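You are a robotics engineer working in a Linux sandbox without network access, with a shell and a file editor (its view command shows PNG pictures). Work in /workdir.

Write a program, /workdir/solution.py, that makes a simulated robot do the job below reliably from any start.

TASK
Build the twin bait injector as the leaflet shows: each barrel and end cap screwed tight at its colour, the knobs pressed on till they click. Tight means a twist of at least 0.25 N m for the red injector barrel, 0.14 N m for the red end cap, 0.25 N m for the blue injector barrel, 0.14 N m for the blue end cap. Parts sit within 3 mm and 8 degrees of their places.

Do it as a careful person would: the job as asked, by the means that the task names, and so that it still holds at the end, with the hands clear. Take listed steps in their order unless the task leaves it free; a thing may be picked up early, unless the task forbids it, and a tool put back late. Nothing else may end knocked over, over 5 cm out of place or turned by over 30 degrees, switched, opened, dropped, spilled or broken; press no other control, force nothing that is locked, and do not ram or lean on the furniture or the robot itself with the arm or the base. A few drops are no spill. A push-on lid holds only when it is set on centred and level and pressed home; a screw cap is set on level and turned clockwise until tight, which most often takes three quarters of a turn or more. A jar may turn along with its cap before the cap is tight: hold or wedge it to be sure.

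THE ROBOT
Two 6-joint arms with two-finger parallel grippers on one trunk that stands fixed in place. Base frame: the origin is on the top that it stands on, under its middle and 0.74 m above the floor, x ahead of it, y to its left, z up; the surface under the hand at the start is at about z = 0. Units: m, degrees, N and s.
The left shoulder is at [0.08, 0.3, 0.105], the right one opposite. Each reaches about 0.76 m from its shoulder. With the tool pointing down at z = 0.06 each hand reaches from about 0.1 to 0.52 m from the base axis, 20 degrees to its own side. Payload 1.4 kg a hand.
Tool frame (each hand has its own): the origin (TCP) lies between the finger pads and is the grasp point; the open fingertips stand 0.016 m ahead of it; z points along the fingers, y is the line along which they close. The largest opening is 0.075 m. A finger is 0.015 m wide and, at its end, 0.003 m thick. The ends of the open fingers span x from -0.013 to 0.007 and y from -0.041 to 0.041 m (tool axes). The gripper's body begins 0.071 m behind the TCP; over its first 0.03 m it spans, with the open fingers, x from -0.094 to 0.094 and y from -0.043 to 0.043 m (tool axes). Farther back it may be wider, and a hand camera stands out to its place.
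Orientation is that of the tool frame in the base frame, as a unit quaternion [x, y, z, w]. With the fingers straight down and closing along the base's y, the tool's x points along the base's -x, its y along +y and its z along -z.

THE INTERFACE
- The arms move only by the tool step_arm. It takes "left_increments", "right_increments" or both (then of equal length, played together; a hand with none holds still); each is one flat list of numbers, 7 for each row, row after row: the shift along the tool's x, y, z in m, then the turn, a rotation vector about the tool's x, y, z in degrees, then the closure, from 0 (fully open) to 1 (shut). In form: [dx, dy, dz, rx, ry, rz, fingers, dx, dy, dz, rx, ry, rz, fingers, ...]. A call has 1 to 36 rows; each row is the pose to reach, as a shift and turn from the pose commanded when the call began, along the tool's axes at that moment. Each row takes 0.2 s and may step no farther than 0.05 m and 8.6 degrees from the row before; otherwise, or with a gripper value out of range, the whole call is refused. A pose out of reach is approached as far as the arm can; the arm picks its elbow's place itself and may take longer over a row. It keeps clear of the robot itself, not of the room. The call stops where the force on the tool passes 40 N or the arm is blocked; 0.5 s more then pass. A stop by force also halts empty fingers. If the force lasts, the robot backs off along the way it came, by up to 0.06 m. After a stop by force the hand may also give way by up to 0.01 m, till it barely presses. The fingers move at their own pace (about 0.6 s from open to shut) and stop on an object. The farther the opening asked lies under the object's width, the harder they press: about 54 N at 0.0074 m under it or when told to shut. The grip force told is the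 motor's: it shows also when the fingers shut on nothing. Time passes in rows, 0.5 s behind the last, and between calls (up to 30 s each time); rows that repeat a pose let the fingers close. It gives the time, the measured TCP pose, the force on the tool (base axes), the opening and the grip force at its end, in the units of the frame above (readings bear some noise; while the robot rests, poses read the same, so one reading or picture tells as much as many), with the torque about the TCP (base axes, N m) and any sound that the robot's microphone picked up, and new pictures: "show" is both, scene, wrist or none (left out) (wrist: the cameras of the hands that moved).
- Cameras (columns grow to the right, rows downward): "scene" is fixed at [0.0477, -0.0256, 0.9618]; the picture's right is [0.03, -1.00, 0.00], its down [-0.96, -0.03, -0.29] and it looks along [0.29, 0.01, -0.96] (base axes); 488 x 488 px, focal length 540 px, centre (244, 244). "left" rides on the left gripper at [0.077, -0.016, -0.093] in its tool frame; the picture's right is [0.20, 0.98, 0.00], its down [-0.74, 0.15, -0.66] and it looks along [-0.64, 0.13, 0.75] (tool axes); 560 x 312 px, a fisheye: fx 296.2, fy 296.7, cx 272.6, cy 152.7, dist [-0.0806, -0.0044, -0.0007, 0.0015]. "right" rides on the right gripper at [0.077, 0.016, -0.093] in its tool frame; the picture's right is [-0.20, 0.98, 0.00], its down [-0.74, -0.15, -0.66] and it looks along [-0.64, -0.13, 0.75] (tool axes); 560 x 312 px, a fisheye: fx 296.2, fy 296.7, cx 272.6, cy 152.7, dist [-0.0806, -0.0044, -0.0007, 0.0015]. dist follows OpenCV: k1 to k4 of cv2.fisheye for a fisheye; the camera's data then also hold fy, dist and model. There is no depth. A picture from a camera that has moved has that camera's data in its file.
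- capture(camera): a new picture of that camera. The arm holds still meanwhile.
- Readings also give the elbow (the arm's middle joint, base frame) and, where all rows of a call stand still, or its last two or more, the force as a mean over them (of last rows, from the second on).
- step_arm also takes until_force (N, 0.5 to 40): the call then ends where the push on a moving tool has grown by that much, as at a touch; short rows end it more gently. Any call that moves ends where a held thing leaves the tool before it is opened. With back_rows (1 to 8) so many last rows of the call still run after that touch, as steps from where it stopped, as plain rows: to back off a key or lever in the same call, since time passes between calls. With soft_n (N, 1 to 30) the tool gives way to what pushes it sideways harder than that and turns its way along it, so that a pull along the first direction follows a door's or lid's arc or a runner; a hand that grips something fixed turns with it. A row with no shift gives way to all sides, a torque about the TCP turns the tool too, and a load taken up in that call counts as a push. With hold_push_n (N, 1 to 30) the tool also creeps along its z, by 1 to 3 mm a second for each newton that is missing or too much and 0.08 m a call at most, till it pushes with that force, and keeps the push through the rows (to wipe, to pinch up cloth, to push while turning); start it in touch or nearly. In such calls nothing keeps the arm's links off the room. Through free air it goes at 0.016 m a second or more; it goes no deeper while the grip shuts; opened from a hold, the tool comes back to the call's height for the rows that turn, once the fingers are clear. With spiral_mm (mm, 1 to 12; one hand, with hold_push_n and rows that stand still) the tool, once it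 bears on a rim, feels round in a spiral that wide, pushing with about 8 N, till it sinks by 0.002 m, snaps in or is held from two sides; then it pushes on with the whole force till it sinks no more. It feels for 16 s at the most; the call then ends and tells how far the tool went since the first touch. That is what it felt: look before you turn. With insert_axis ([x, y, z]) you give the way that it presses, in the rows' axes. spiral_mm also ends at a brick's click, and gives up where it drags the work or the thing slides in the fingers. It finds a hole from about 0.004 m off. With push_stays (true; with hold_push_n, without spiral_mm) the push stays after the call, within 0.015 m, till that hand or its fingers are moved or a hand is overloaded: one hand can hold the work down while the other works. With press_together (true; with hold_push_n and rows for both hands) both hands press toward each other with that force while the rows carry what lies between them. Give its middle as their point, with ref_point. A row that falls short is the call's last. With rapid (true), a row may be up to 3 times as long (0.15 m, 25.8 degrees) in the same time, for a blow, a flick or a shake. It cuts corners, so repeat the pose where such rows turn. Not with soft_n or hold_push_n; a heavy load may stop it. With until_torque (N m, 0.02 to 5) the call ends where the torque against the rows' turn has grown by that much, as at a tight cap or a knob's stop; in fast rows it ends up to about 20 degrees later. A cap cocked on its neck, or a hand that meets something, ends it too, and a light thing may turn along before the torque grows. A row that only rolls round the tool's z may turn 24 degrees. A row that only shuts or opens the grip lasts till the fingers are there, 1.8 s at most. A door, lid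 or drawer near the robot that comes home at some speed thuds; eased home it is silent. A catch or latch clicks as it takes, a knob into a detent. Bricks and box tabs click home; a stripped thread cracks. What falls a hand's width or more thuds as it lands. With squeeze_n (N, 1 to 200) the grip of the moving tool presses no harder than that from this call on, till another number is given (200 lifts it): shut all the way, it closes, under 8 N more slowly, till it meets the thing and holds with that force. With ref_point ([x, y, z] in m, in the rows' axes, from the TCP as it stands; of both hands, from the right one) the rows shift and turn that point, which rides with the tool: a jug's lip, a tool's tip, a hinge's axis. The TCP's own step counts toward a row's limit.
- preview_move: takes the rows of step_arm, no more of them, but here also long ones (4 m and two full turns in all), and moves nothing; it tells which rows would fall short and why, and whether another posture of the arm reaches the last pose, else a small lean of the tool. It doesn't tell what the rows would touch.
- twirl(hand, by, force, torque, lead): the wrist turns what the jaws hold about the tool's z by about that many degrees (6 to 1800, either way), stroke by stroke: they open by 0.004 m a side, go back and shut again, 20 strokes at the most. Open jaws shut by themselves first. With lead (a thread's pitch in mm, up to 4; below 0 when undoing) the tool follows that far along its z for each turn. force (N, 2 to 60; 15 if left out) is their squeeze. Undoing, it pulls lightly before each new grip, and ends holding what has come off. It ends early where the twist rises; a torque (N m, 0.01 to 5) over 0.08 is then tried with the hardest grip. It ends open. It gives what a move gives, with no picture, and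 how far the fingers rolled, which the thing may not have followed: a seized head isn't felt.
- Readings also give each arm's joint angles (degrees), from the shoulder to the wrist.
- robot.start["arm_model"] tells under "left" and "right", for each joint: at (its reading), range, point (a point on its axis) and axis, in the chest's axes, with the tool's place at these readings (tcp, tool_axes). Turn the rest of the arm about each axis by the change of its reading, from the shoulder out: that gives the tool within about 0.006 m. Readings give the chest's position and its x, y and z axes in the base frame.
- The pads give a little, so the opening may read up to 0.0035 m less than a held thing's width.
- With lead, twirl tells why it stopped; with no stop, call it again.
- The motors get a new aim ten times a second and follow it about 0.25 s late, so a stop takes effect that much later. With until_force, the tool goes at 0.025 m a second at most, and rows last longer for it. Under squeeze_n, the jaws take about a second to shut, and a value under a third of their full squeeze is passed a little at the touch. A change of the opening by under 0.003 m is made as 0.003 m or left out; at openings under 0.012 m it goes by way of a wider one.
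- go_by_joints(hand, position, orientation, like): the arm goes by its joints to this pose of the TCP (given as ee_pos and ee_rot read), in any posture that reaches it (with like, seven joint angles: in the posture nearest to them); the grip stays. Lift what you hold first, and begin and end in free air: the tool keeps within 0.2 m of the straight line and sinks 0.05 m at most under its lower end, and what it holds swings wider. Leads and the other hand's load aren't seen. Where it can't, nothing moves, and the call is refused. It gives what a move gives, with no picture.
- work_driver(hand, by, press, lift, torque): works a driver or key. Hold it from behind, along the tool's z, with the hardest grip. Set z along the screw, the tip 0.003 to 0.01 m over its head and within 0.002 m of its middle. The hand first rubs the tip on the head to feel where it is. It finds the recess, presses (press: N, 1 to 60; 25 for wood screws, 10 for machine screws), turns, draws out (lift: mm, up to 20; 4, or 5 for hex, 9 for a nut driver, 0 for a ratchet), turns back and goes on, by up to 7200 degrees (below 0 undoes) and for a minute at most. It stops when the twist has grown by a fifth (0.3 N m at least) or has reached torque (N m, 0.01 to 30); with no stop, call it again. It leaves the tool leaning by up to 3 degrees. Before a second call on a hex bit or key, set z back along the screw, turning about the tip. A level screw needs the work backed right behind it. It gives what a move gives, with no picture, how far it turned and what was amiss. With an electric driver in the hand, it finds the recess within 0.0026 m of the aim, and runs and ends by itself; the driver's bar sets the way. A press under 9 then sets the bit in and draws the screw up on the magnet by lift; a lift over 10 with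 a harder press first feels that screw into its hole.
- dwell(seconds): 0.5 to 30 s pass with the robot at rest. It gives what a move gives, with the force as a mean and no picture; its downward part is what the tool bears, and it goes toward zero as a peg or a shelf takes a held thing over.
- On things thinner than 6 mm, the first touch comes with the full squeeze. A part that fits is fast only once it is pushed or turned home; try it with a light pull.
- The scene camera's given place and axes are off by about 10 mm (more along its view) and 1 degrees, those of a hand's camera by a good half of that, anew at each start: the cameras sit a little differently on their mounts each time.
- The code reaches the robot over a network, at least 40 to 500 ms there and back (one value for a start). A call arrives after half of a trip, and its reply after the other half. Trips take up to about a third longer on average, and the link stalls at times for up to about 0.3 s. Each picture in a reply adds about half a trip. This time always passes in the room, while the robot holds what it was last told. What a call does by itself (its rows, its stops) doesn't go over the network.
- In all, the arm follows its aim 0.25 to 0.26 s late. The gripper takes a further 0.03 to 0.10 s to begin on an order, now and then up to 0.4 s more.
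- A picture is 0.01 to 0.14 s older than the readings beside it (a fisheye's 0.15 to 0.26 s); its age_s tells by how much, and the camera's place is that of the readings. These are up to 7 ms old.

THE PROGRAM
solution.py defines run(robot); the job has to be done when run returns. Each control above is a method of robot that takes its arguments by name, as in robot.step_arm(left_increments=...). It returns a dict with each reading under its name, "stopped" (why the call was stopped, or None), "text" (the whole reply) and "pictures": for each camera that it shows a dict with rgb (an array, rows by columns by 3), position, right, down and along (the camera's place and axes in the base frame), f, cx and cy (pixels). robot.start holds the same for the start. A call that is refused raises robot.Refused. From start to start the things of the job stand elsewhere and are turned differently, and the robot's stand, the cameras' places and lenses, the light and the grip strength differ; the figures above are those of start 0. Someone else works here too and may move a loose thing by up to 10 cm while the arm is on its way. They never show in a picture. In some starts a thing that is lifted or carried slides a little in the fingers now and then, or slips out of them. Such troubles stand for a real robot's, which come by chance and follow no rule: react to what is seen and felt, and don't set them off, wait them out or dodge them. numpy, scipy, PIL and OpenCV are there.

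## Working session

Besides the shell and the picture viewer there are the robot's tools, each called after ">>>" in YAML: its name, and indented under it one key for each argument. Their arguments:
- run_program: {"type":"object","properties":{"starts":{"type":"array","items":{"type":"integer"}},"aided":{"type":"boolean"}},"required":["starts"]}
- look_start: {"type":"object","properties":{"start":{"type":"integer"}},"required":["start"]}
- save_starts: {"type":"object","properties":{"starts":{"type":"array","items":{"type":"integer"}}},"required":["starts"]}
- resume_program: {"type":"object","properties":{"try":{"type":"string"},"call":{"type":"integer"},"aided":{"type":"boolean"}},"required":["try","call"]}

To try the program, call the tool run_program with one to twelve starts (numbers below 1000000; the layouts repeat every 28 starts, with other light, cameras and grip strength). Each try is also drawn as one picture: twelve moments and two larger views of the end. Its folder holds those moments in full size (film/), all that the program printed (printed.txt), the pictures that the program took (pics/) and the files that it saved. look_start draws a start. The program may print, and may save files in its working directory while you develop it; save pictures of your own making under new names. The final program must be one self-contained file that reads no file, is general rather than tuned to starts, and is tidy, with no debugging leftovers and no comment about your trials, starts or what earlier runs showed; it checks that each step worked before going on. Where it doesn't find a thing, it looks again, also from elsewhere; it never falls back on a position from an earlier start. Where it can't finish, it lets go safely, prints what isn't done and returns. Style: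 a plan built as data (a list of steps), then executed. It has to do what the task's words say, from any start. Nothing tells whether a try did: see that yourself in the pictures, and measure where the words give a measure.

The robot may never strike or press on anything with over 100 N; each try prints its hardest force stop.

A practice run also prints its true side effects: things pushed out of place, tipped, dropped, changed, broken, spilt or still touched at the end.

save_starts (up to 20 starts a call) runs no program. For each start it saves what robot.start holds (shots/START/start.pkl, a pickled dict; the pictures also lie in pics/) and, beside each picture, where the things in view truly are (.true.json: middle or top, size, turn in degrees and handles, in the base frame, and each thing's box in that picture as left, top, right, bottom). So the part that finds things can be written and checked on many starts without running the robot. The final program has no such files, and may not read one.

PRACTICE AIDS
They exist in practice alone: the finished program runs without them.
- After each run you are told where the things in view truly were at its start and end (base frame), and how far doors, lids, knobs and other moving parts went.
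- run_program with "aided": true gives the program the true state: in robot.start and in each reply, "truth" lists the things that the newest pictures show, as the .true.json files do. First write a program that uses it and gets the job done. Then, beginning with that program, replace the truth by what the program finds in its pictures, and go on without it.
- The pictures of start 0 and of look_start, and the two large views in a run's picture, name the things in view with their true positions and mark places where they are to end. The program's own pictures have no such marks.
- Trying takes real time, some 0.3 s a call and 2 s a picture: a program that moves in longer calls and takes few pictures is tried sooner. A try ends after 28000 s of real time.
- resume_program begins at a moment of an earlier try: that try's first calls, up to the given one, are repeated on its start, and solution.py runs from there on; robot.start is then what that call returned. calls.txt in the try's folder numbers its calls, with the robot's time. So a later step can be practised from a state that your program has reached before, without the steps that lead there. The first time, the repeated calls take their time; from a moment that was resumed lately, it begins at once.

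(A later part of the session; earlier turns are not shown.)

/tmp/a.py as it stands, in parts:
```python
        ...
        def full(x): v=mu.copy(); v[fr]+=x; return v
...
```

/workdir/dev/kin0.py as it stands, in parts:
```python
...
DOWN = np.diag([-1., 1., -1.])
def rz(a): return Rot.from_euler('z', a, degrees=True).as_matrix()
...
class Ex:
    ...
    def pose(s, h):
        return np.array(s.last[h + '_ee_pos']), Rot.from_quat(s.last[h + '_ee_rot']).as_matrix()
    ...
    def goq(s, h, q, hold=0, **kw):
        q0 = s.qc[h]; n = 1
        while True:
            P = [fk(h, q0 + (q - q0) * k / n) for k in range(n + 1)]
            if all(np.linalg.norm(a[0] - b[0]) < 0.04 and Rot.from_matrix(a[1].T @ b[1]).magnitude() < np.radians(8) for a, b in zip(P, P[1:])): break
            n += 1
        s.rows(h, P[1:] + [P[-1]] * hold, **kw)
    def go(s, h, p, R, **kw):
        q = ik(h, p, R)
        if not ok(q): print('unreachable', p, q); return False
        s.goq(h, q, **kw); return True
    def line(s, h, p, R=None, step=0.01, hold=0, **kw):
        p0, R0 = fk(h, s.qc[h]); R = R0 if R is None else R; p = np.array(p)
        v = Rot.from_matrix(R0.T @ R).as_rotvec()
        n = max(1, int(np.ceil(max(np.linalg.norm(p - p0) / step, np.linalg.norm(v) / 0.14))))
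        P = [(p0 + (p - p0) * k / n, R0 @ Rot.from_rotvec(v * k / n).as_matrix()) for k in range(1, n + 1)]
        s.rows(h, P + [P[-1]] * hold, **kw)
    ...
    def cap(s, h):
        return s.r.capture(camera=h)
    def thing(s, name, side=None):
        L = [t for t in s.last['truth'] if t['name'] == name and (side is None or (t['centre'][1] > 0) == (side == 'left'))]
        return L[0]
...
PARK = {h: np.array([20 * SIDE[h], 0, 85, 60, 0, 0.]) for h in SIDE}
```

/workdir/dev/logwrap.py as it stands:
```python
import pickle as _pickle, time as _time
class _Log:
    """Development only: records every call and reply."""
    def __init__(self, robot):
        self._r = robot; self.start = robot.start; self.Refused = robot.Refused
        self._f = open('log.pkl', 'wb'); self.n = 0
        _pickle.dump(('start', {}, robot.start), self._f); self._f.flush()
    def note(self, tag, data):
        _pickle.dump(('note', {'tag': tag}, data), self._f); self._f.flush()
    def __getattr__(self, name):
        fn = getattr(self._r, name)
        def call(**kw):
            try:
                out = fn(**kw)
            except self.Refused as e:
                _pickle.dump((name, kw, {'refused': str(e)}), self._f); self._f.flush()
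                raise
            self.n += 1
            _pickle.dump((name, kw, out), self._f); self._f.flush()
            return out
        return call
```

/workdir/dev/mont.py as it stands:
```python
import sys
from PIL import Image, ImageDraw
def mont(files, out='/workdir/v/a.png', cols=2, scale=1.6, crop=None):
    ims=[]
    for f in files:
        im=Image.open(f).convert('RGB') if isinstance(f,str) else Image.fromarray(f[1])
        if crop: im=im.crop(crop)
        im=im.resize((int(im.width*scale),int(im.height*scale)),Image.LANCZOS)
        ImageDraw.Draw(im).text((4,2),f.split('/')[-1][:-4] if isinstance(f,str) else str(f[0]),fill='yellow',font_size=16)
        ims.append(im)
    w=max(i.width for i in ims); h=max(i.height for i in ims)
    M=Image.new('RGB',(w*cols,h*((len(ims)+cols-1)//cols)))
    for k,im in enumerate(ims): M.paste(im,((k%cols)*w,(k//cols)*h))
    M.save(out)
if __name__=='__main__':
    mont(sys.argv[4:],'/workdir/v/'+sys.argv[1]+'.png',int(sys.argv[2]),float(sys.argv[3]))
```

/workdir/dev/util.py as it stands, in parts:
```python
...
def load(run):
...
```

```bash
cd /workdir && P=runs/004_start0/pics; python3 dev/mont.py a 2 1.6 $P/004_right.png $P/007_right.png $P/010_right.png $P/013_right.png $P/018_left.png $P/020_left.png; python3 dev/mont.py b 2 1.6 $P/039_left.png $P/044_left.png $P/049_left.png $P/054_left.png $P/059_right.png $P/064_right.png $P/074_right.png $P/078_right.png
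```

```text
(no output)
```

View /workdir/v/a.png

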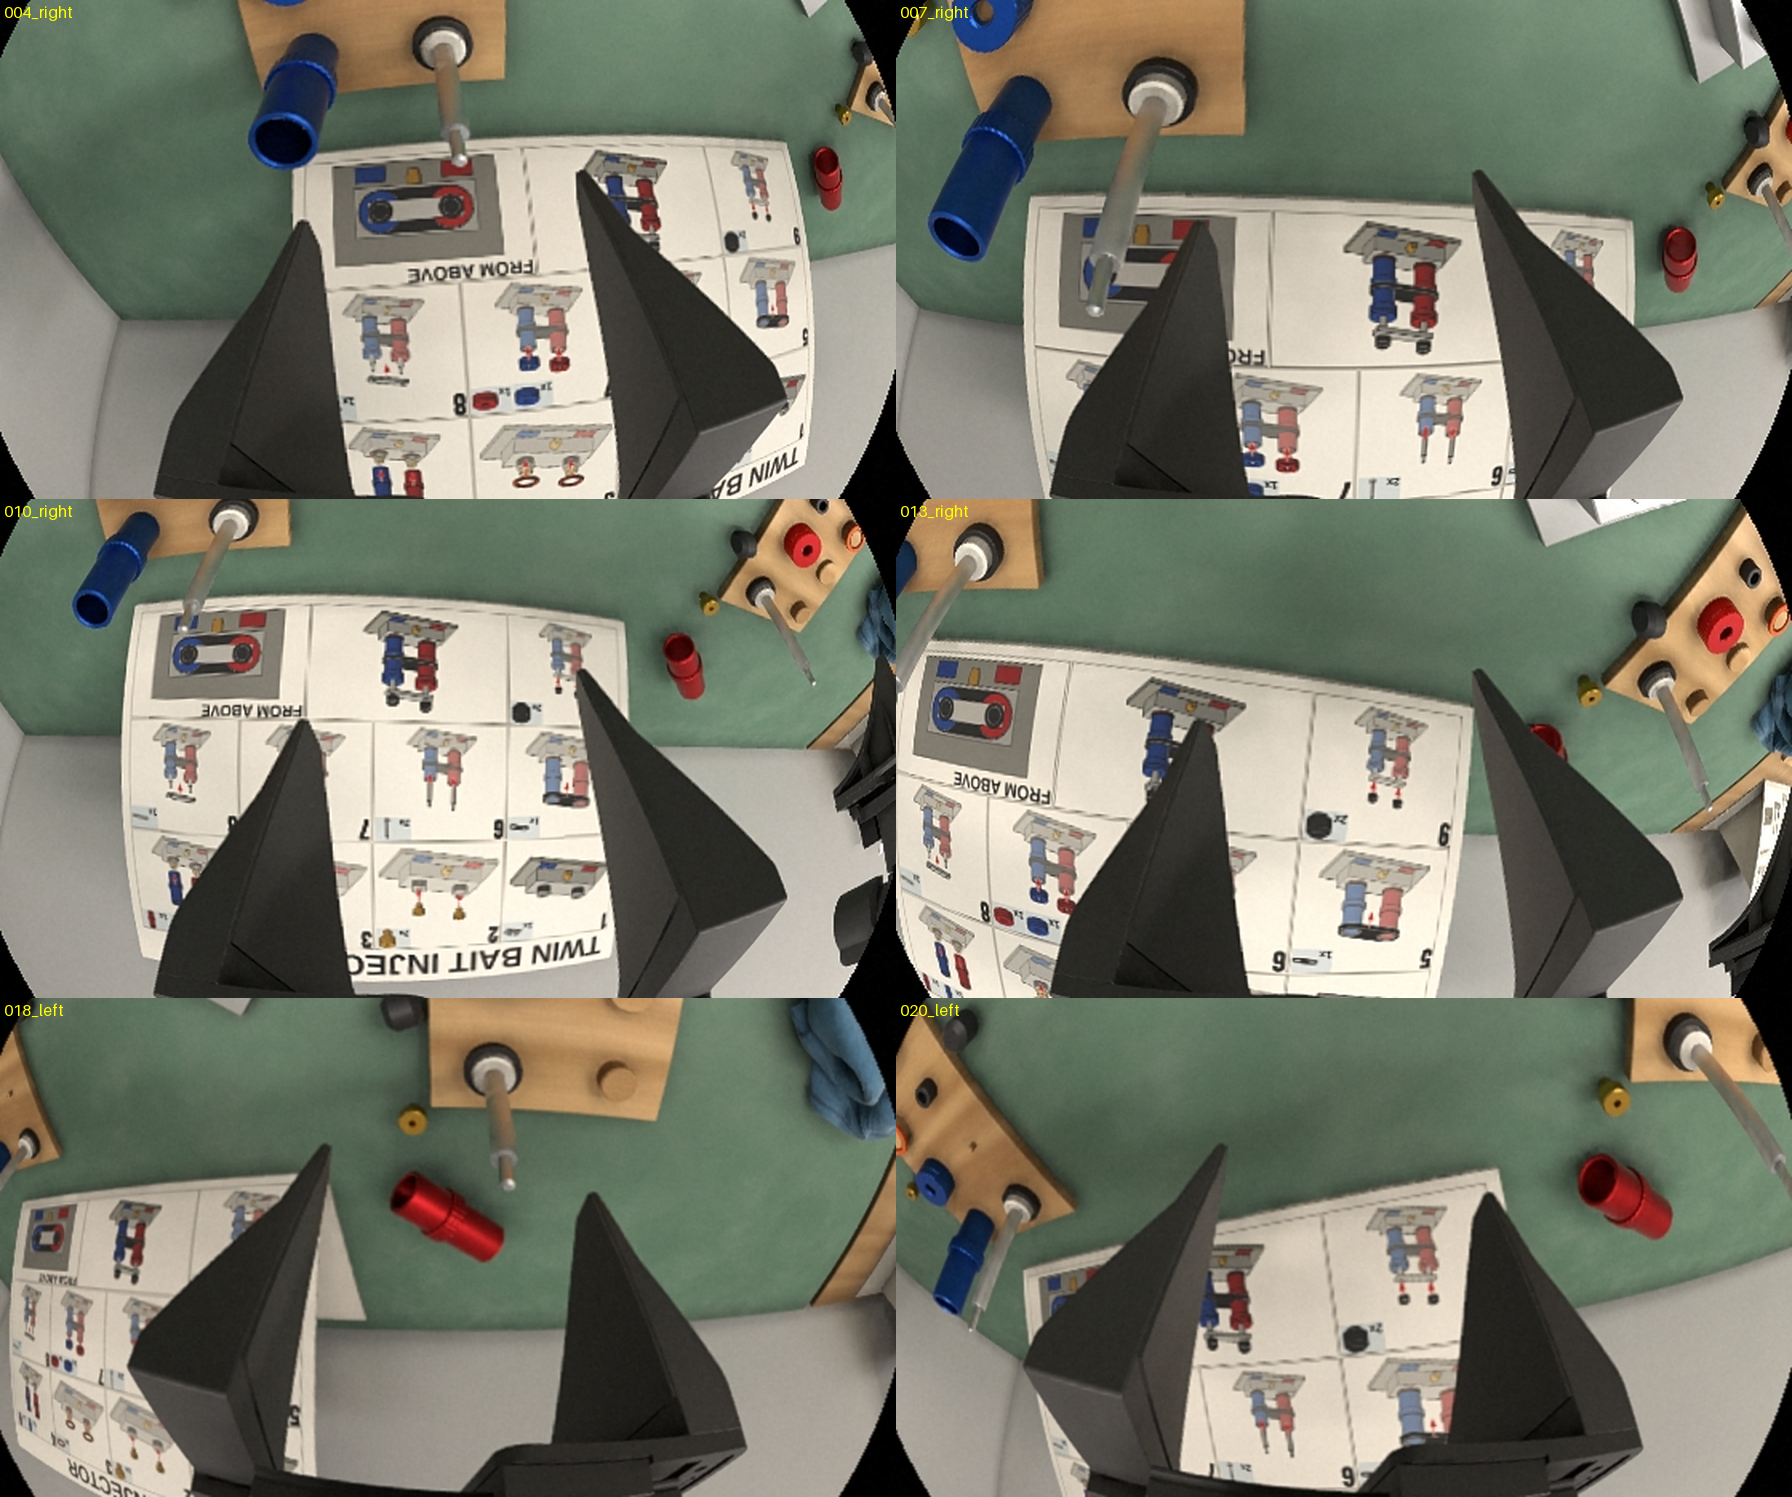

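View /workdir/v/b.png

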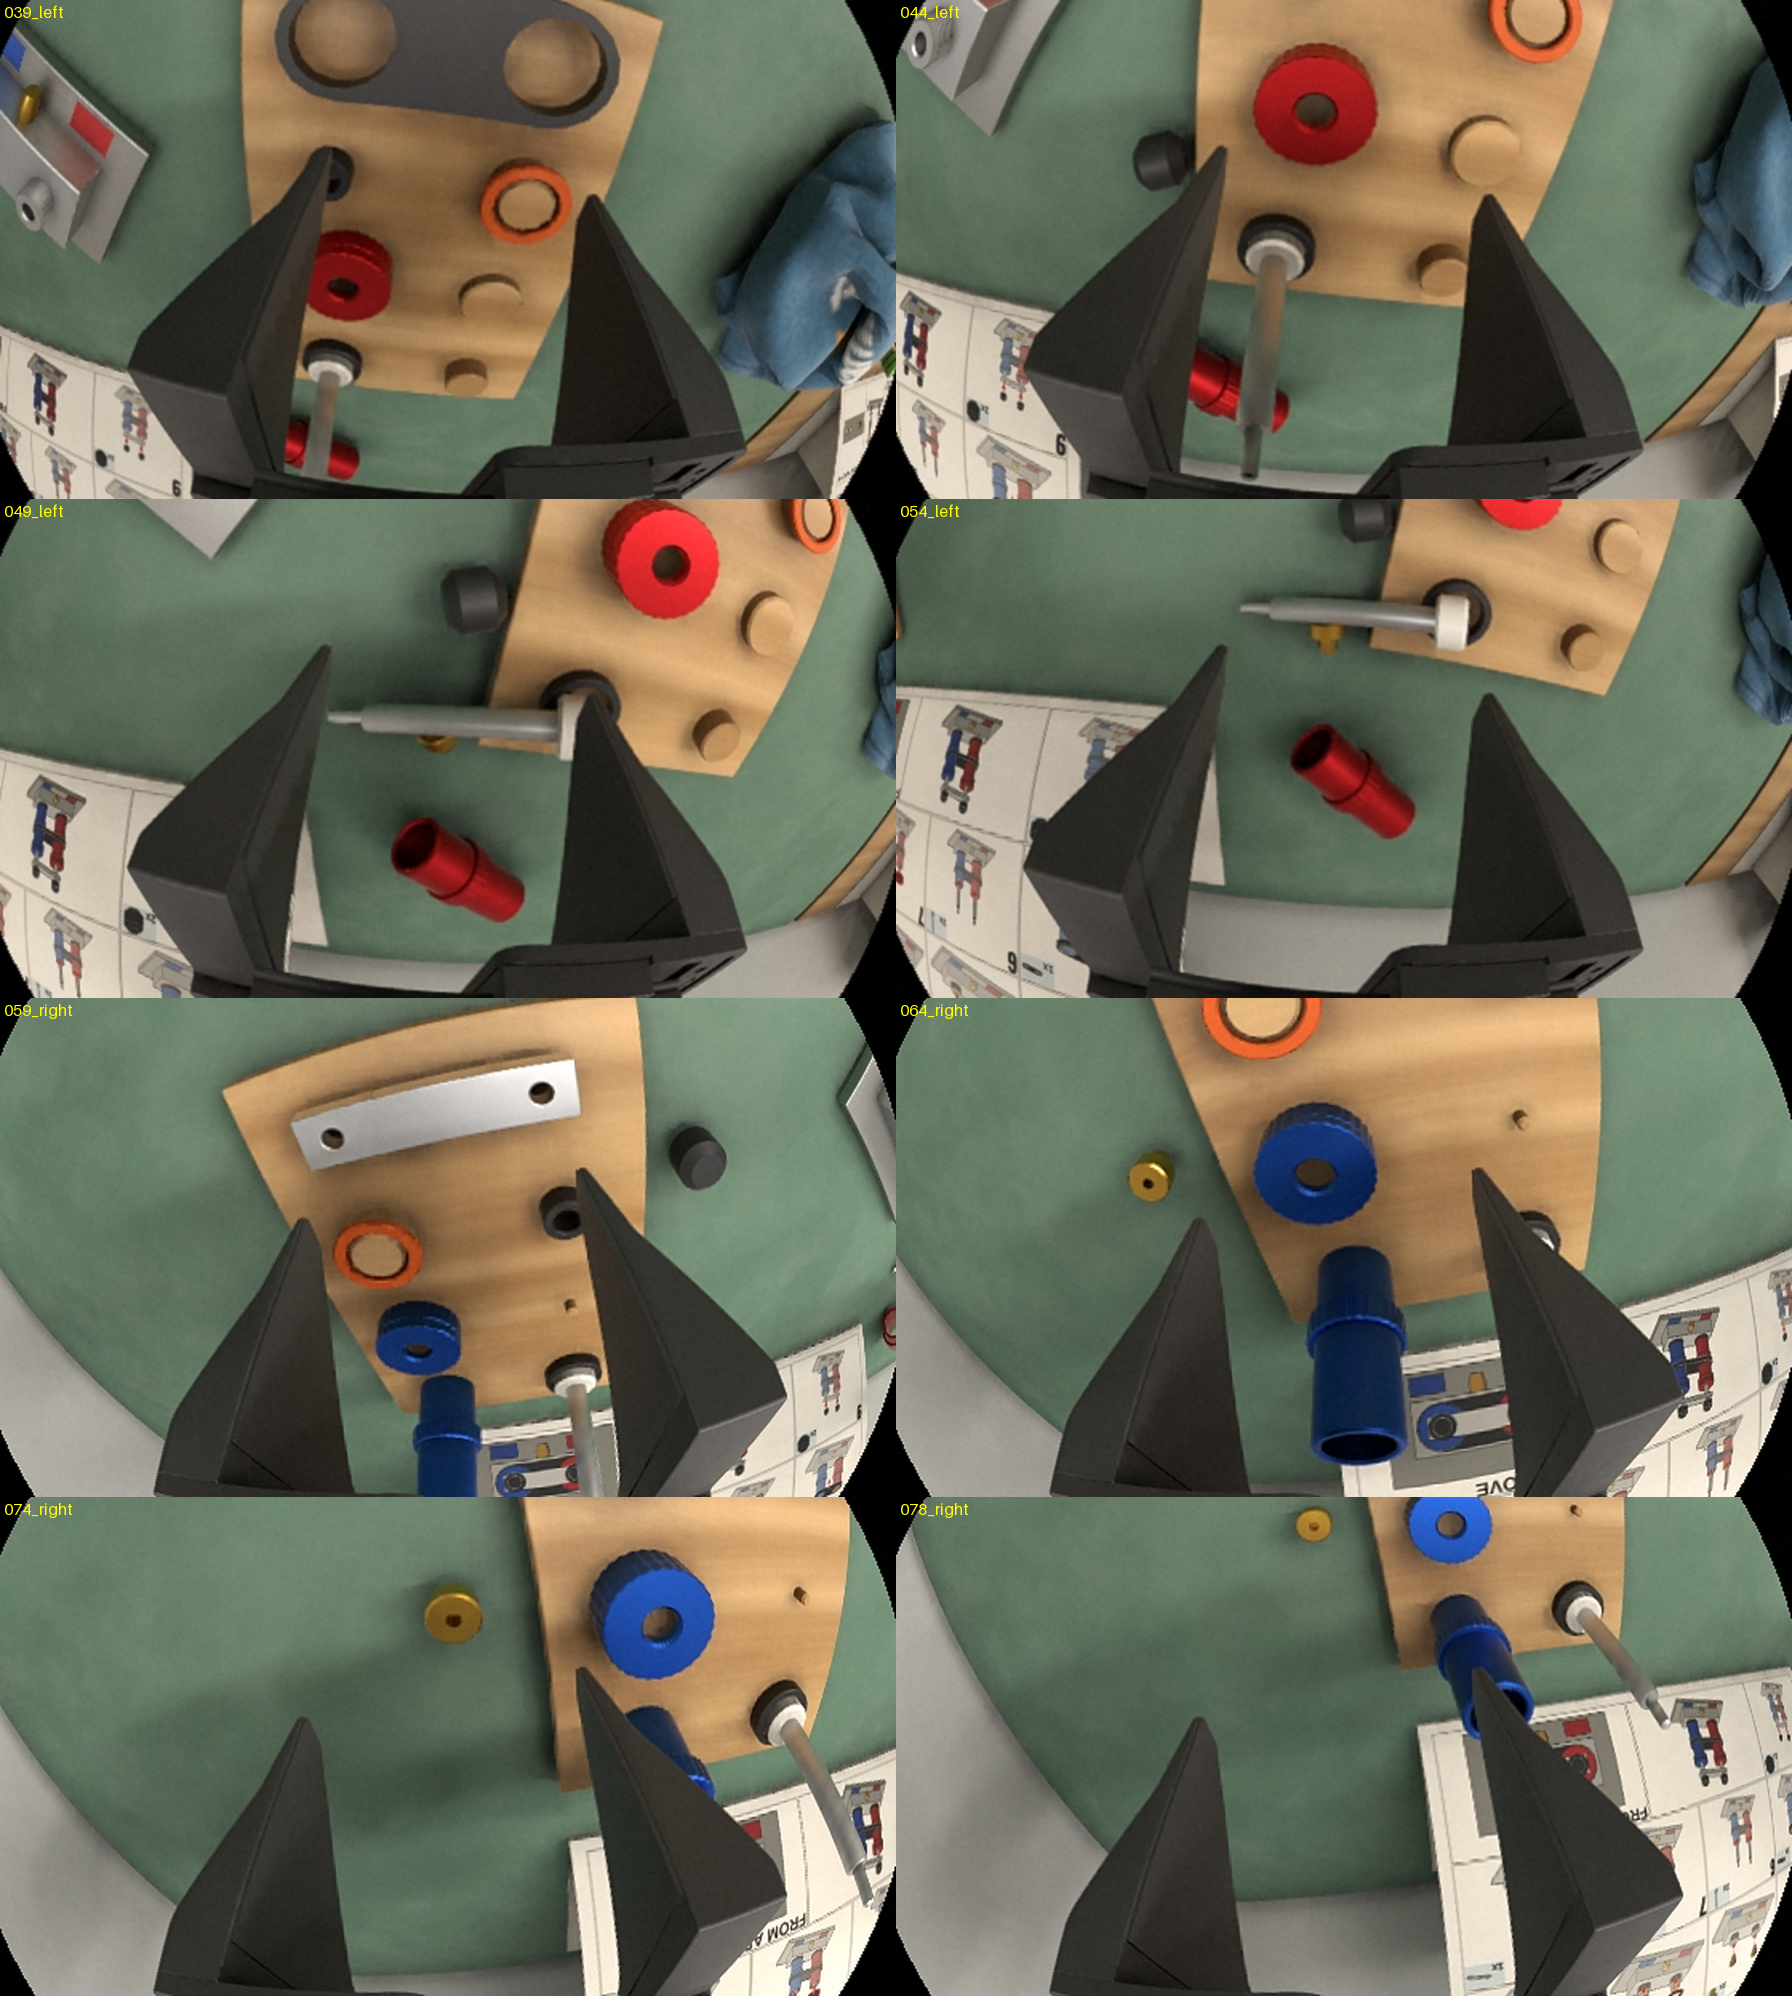

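```bash
cd /workdir && cat > dev/e4.py <<'E'
def run(robot):
    robot = _Log(robot); e = Ex(robot)
    b = e.thing('blending block'); c = np.array(b['centre']); yaw = b['yaw']
    h = 'left'
    q = e.qc[h].copy(); q[1:4] = PARK[h][1:4]; e.goq(h, q)
    R = rz((yaw + 45 + 90) % 180 - 90 - 45) @ DOWN
    p = c + rz(yaw) @ [0.017, 0, 0]
    e.go(h, [p[0], p[1], 0.12], R, hold=2); e.cap(h)
    e.line(h, [p[0], p[1], 0.04], hold=2); e.cap(h)
    print(e.pose(h)[0], e.last[h + '_force'])
    e.line(h, [p[0], p[1], 0.04], g=1, hold=3); e.cap(h)
    print(e.last['text'])
    e.line(h, [p[0], p[1], 0.08], hold=3); e.cap(h)
    print(e.last['text'])
    e.line(h, [p[0] - 0.04, p[1] - 0.06, 0.08], rz(40) @ R, hold=3); e.cap(h)
    print(e.last['text'])
    e.line(h, [p[0] - 0.04, p[1] - 0.06, 0.038], hold=3); e.cap(h)
    e.line(h, [p[0] - 0.04, p[1] - 0.06, 0.038], g=0, hold=3)
    e.line(h, [p[0] - 0.04, p[1] - 0.06, 0.14], hold=3); e.cap(h)
    print(e.thing('blending block'))
E
cat dev/logwrap.py dev/kin0.py dev/e4.py > solution.py
```

```text
(no output)
```

>>> run_program:
  starts: [0]
  aided: true

```text
start 0: the program ran to its end; ended at 30 s after 16 calls; force stops 0; side effects: none; picture: runs/007_start0/film.png
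truly, at the start (base frame, m): blending block middle [0.305, 0.053, 0.024], turned -131.0 degrees; nozzle insert middle [0.479, 0.18, 0.01], turned 84.0 degrees; seal ring middle [0.325, 0.31, 0.023], turned -92.0 degrees; plunger rod middle [0.444, 0.229, 0.067], turned -92.0 degrees; barrel brace middle [0.266, 0.274, 0.024], turned -92.0 degrees; nozzle insert middle [0.373, -0.343, 0.01], turned -113.0 degrees; seal ring middle [0.321, -0.278, 0.023], turned -90.0 degrees; plunger rod middle [0.444, -0.202, 0.067], turned -90.0 degrees; link bar middle [0.264, -0.24, 0.024], turned -90.0 degrees; red injector barrel middle [0.562, 0.199, 0.019], turned -35.0 degrees; red end cap middle [0.373, 0.24, 0.02], turned -90.0 degrees; push knob middle [0.405, 0.179, 0.012], turned 174.0 degrees; blue injector barrel middle [0.444, -0.278, 0.055], turned -90.0 degrees; blue end cap middle [0.382, -0.278, 0.02], turned -90.0 degrees; push knob middle [0.31, -0.14, 0.011], turned -26.0 degrees; injector parts board middle [0.358, 0.271, 0.012], turned -92.0 degrees
truly, at the end (base frame, m): blending block middle [0.271, -0.009, 0.024], turned -97.0 degrees; nozzle insert middle [0.479, 0.18, 0.01], turned 84.0 degrees; seal ring middle [0.325, 0.31, 0.023], turned -92.0 degrees; plunger rod middle [0.444, 0.229, 0.067], turned -92.0 degrees; barrel brace middle [0.266, 0.274, 0.024], turned -92.0 degrees; nozzle insert middle [0.373, -0.343, 0.01], turned -113.0 degrees; seal ring middle [0.321, -0.278, 0.023], turned -90.0 degrees; plunger rod middle [0.444, -0.202, 0.067], turned -90.0 degrees; link bar middle [0.264, -0.24, 0.024], turned -90.0 degrees; red injector barrel middle [0.562, 0.199, 0.019], turned -35.0 degrees; red end cap middle [0.373, 0.24, 0.02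], turned -90.0 degrees; push knob middle [0.405, 0.179, 0.012], turned 174.0 degrees; blue injector barrel middle [0.444, -0.278, 0.055], turned -90.0 degrees; blue end cap middle [0.382, -0.278, 0.02], turned -90.0 degrees; push knob middle [0.31, -0.14, 0.011], turned -26.0 degrees; injector parts board middle [0.356, -0.24, 0.012], turned -90.0 degrees
.03, 0.21]
left_gripper_width: 0.0506
left_grasp_force: 53.8
left_joint angles: [54.8, 20.3, 0.0, 98.5, 61.0, 89.3, -74.9]
left_elbow: [0.124, 0.2088, 0.353]
right_ee_pos: [0.3977, -0.294, 0.1255]
right_ee_rot: [0.001, 1.0, 0.005, -0.005]
right_force: [-0.8, 0.3, 0.2]
right_mean force: [0.12, 0.25, -0.01]
right_ft_torque: [0.01, 0.02, 0.01]
right_gripper_width: 0.075
right_grasp_force: 0.1
right_joint angles: [0.6, 25.3, 0.0, 73.6, 81.7, 89.4, 0.7]
right_elbow: [0.193, -0.2992, 0.3439]
left joints allow a turn about the tool's z of: [40.0, -200.0]
chest position: [0.0001, 0.0, 0.105]
chest axes: [[1.0, 0.0, 0.0], [0.0, 1.0, 0.0], [0.0, 0.0, 1.0]]
time: 16.4
left_ee_pos: [0.2869, 0.0437, 0.0533]
left_ee_rot: [0.907, 0.42, -0.017, -0.015]
left_force: [-1.9, 3.9, -13.9]
left_mean force: [-2.22, 4.48, -14.24]
left_ft_torque: [-0.12, -0.06, 0.04]
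left_gripper_width: 0.05
left_grasp_force: 49.8
left_joint angles: [54.8, 20.9, 0.0, 96.0, 65.1, 88.3, -75.6]
left_elbow: [0.1261, 0.207, 0.352]
right_ee_pos: [0.3977, -0.294, 0.1255]
right_ee_rot: [0.001, 1.0, 0.005, -0.005]
right_force: [0.8, -0.1, 0.4]
right_mean force: [-0.05, 0.02, -0.25]
right_ft_torque: [0.03, 0.01, -0.01]
right_gripper_width: 0.075
right_grasp_force: 0.0
right_joint angles: [0.6, 25.3, 0.0, 73.6, 81.7, 89.4, 0.7]
right_elbow: [0.193, -0.2992, 0.3439]
left joints allow a turn about the tool's z of: [40.0, -200.0]
chest position: [0.0001, 0.0, 0.105]
chest axes: [[1.0, 0.0, -0.0001], [0.0, 1.0, 0.0], [0.0001, 0.0, 1.0]]
time: 20.2
left_ee_pos: [0.2614, -0.0234, 0.0559]
left_ee_rot: [0.719, 0.695, -0.005, 0.002]
left_force: [-0.9, 5.6, -12.5]
left_mean force: [-0.81, 5.72, -13.61]
left_ft_torque: [-0.08, -0.17, -0.13]
left_gripper_width: 0.05
left_grasp_force: 49.7
left_joint angles: [61.3, 33.5, 0.0, 76.7, 69.3, 89.6, -30.8]
left_elbow: [0.14, 0.1551, 0.325]
right_ee_pos: [0.3977, -0.2941, 0.1255]
right_ee_rot: [0.001, 1.0, 0.005, -0.005]
right_force: [1.2, -1.3, -0.2]
right_mean force: [0.14, -0.16, -0.03]
right_ft_torque: [0.02, 0.01, -0.02]
right_gripper_width: 0.075
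right_grasp_force: 0.1
right_joint angles: [0.6, 25.3, 0.0, 73.6, 81.7, 89.4, 0.7]
right_elbow: [0.193, -0.2992, 0.3439]
left joints allow a turn about the tool's z of: [90.0, -150.0]
chest position: [0.0001, 0.0, 0.105]
chest axes: [[1.0, 0.0, -0.0001], [0.0, 1.0, 0.0], [0.0001, 0.0, 1.0]]
{'name': 'blending block', 'centre': [0.271, -0.009, 0.024], 'size': [0.16, 0.1, 0.048], 'yaw': -97.0, 'tilt': 0, 'foot_top_z': [0.0, 0.048]}
```

```bash
cd /workdir && cat > dev/layouts.py <<'E'
import json,glob,pickle,numpy as np,cv2
def truth(s):
    L={}
    for f in glob.glob(f'/workdir/shots/{s}/pics/*.true.json'):
        for t in json.load(open(f))['things']: L[(t['name'],tuple(t['centre']))]=t
    return list(L.values())
if __name__=='__main__':
    W,H=400,230;S=330
    M=np.full((H*7,W*4,3),255,np.uint8)
    for s in range(27):
        ox,oy=(s%4)*W,(s//4)*H
        P=lambda x,y:(int(ox+W/2-y*S),int(oy+H-5-x*S))
        def rect(c,sz,yaw,col,th=1):
            a=np.radians(yaw);R=np.array([[np.cos(a),-np.sin(a)],[np.sin(a),np.cos(a)]])
            cv2.polylines(M,[np.array([P(*(np.array(c[:2])+R@[u*sz[0]/2,v*sz[1]/2])) for u,v in((1,1),(1,-1),(-1,-1),(-1,1))])],True,col,th,cv2.LINE_AA)
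        cv2.rectangle(M,(ox,oy),(ox+W-1,oy+H-1),(0,0,0)); cv2.putText(M,str(s),(ox+4,oy+16),0,.55,(0,0,0),1)
        for y in(.3,-.3): cv2.circle(M,P(.06,y),10,(0,0,0),1); cv2.circle(M,P(.06,y),int(.42*S),(220,220,220),1) if 0 else None
        cv2.drawMarker(M,P(.25,0),(0,160,0),0,8)
        d=pickle.load(open(f'/workdir/shots/{s}/start.pkl','rb')); c=d['pictures']['scene']['position']; cv2.drawMarker(M,P(c[0],c[1]),(200,0,200),1,8) if abs(c[1])<.6 and 0<c[0]<.68 else None
        for t in truth(s):
            n=t['name'];c=t['centre']
            if 'block' in n: rect(c,t['size'],t['yaw'],(90,90,90),2)
            elif 'brace' in n or 'link' in n:
                rect(c,t['size'],t['yaw'],(0,0,0)); a=np.radians(t['yaw']); rect(np.array(c[:2])+.092*np.array([-np.sin(a),np.cos(a)]),(.15,.235),t['yaw'],(40,140,200))
            elif 'board' in n: pass
            elif 'size' not in t: cv2.circle(M,P(*c[:2]),18,(200,150,80),1)
            else:
                col=(0,0,230) if 'red' in n else (230,0,0) if 'blue' in n else (0,170,200) if 'insert' in n else (0,110,255) if 'ring' in n else (0,0,0) if 'knob' in n else (150,150,150)
                if 'barrel' in n and t['tilt']>30: rect(c,(.036,.085),t['yaw'],col,2)
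                else: cv2.circle(M,P(*c[:2]),int(t['size'][0]/2*S+.5),col,-1 if t['tilt']<10 else 1)
    cv2.imwrite('/workdir/v/a.png',M)
E
python3 dev/layouts.py
```

```text
(no output)
```

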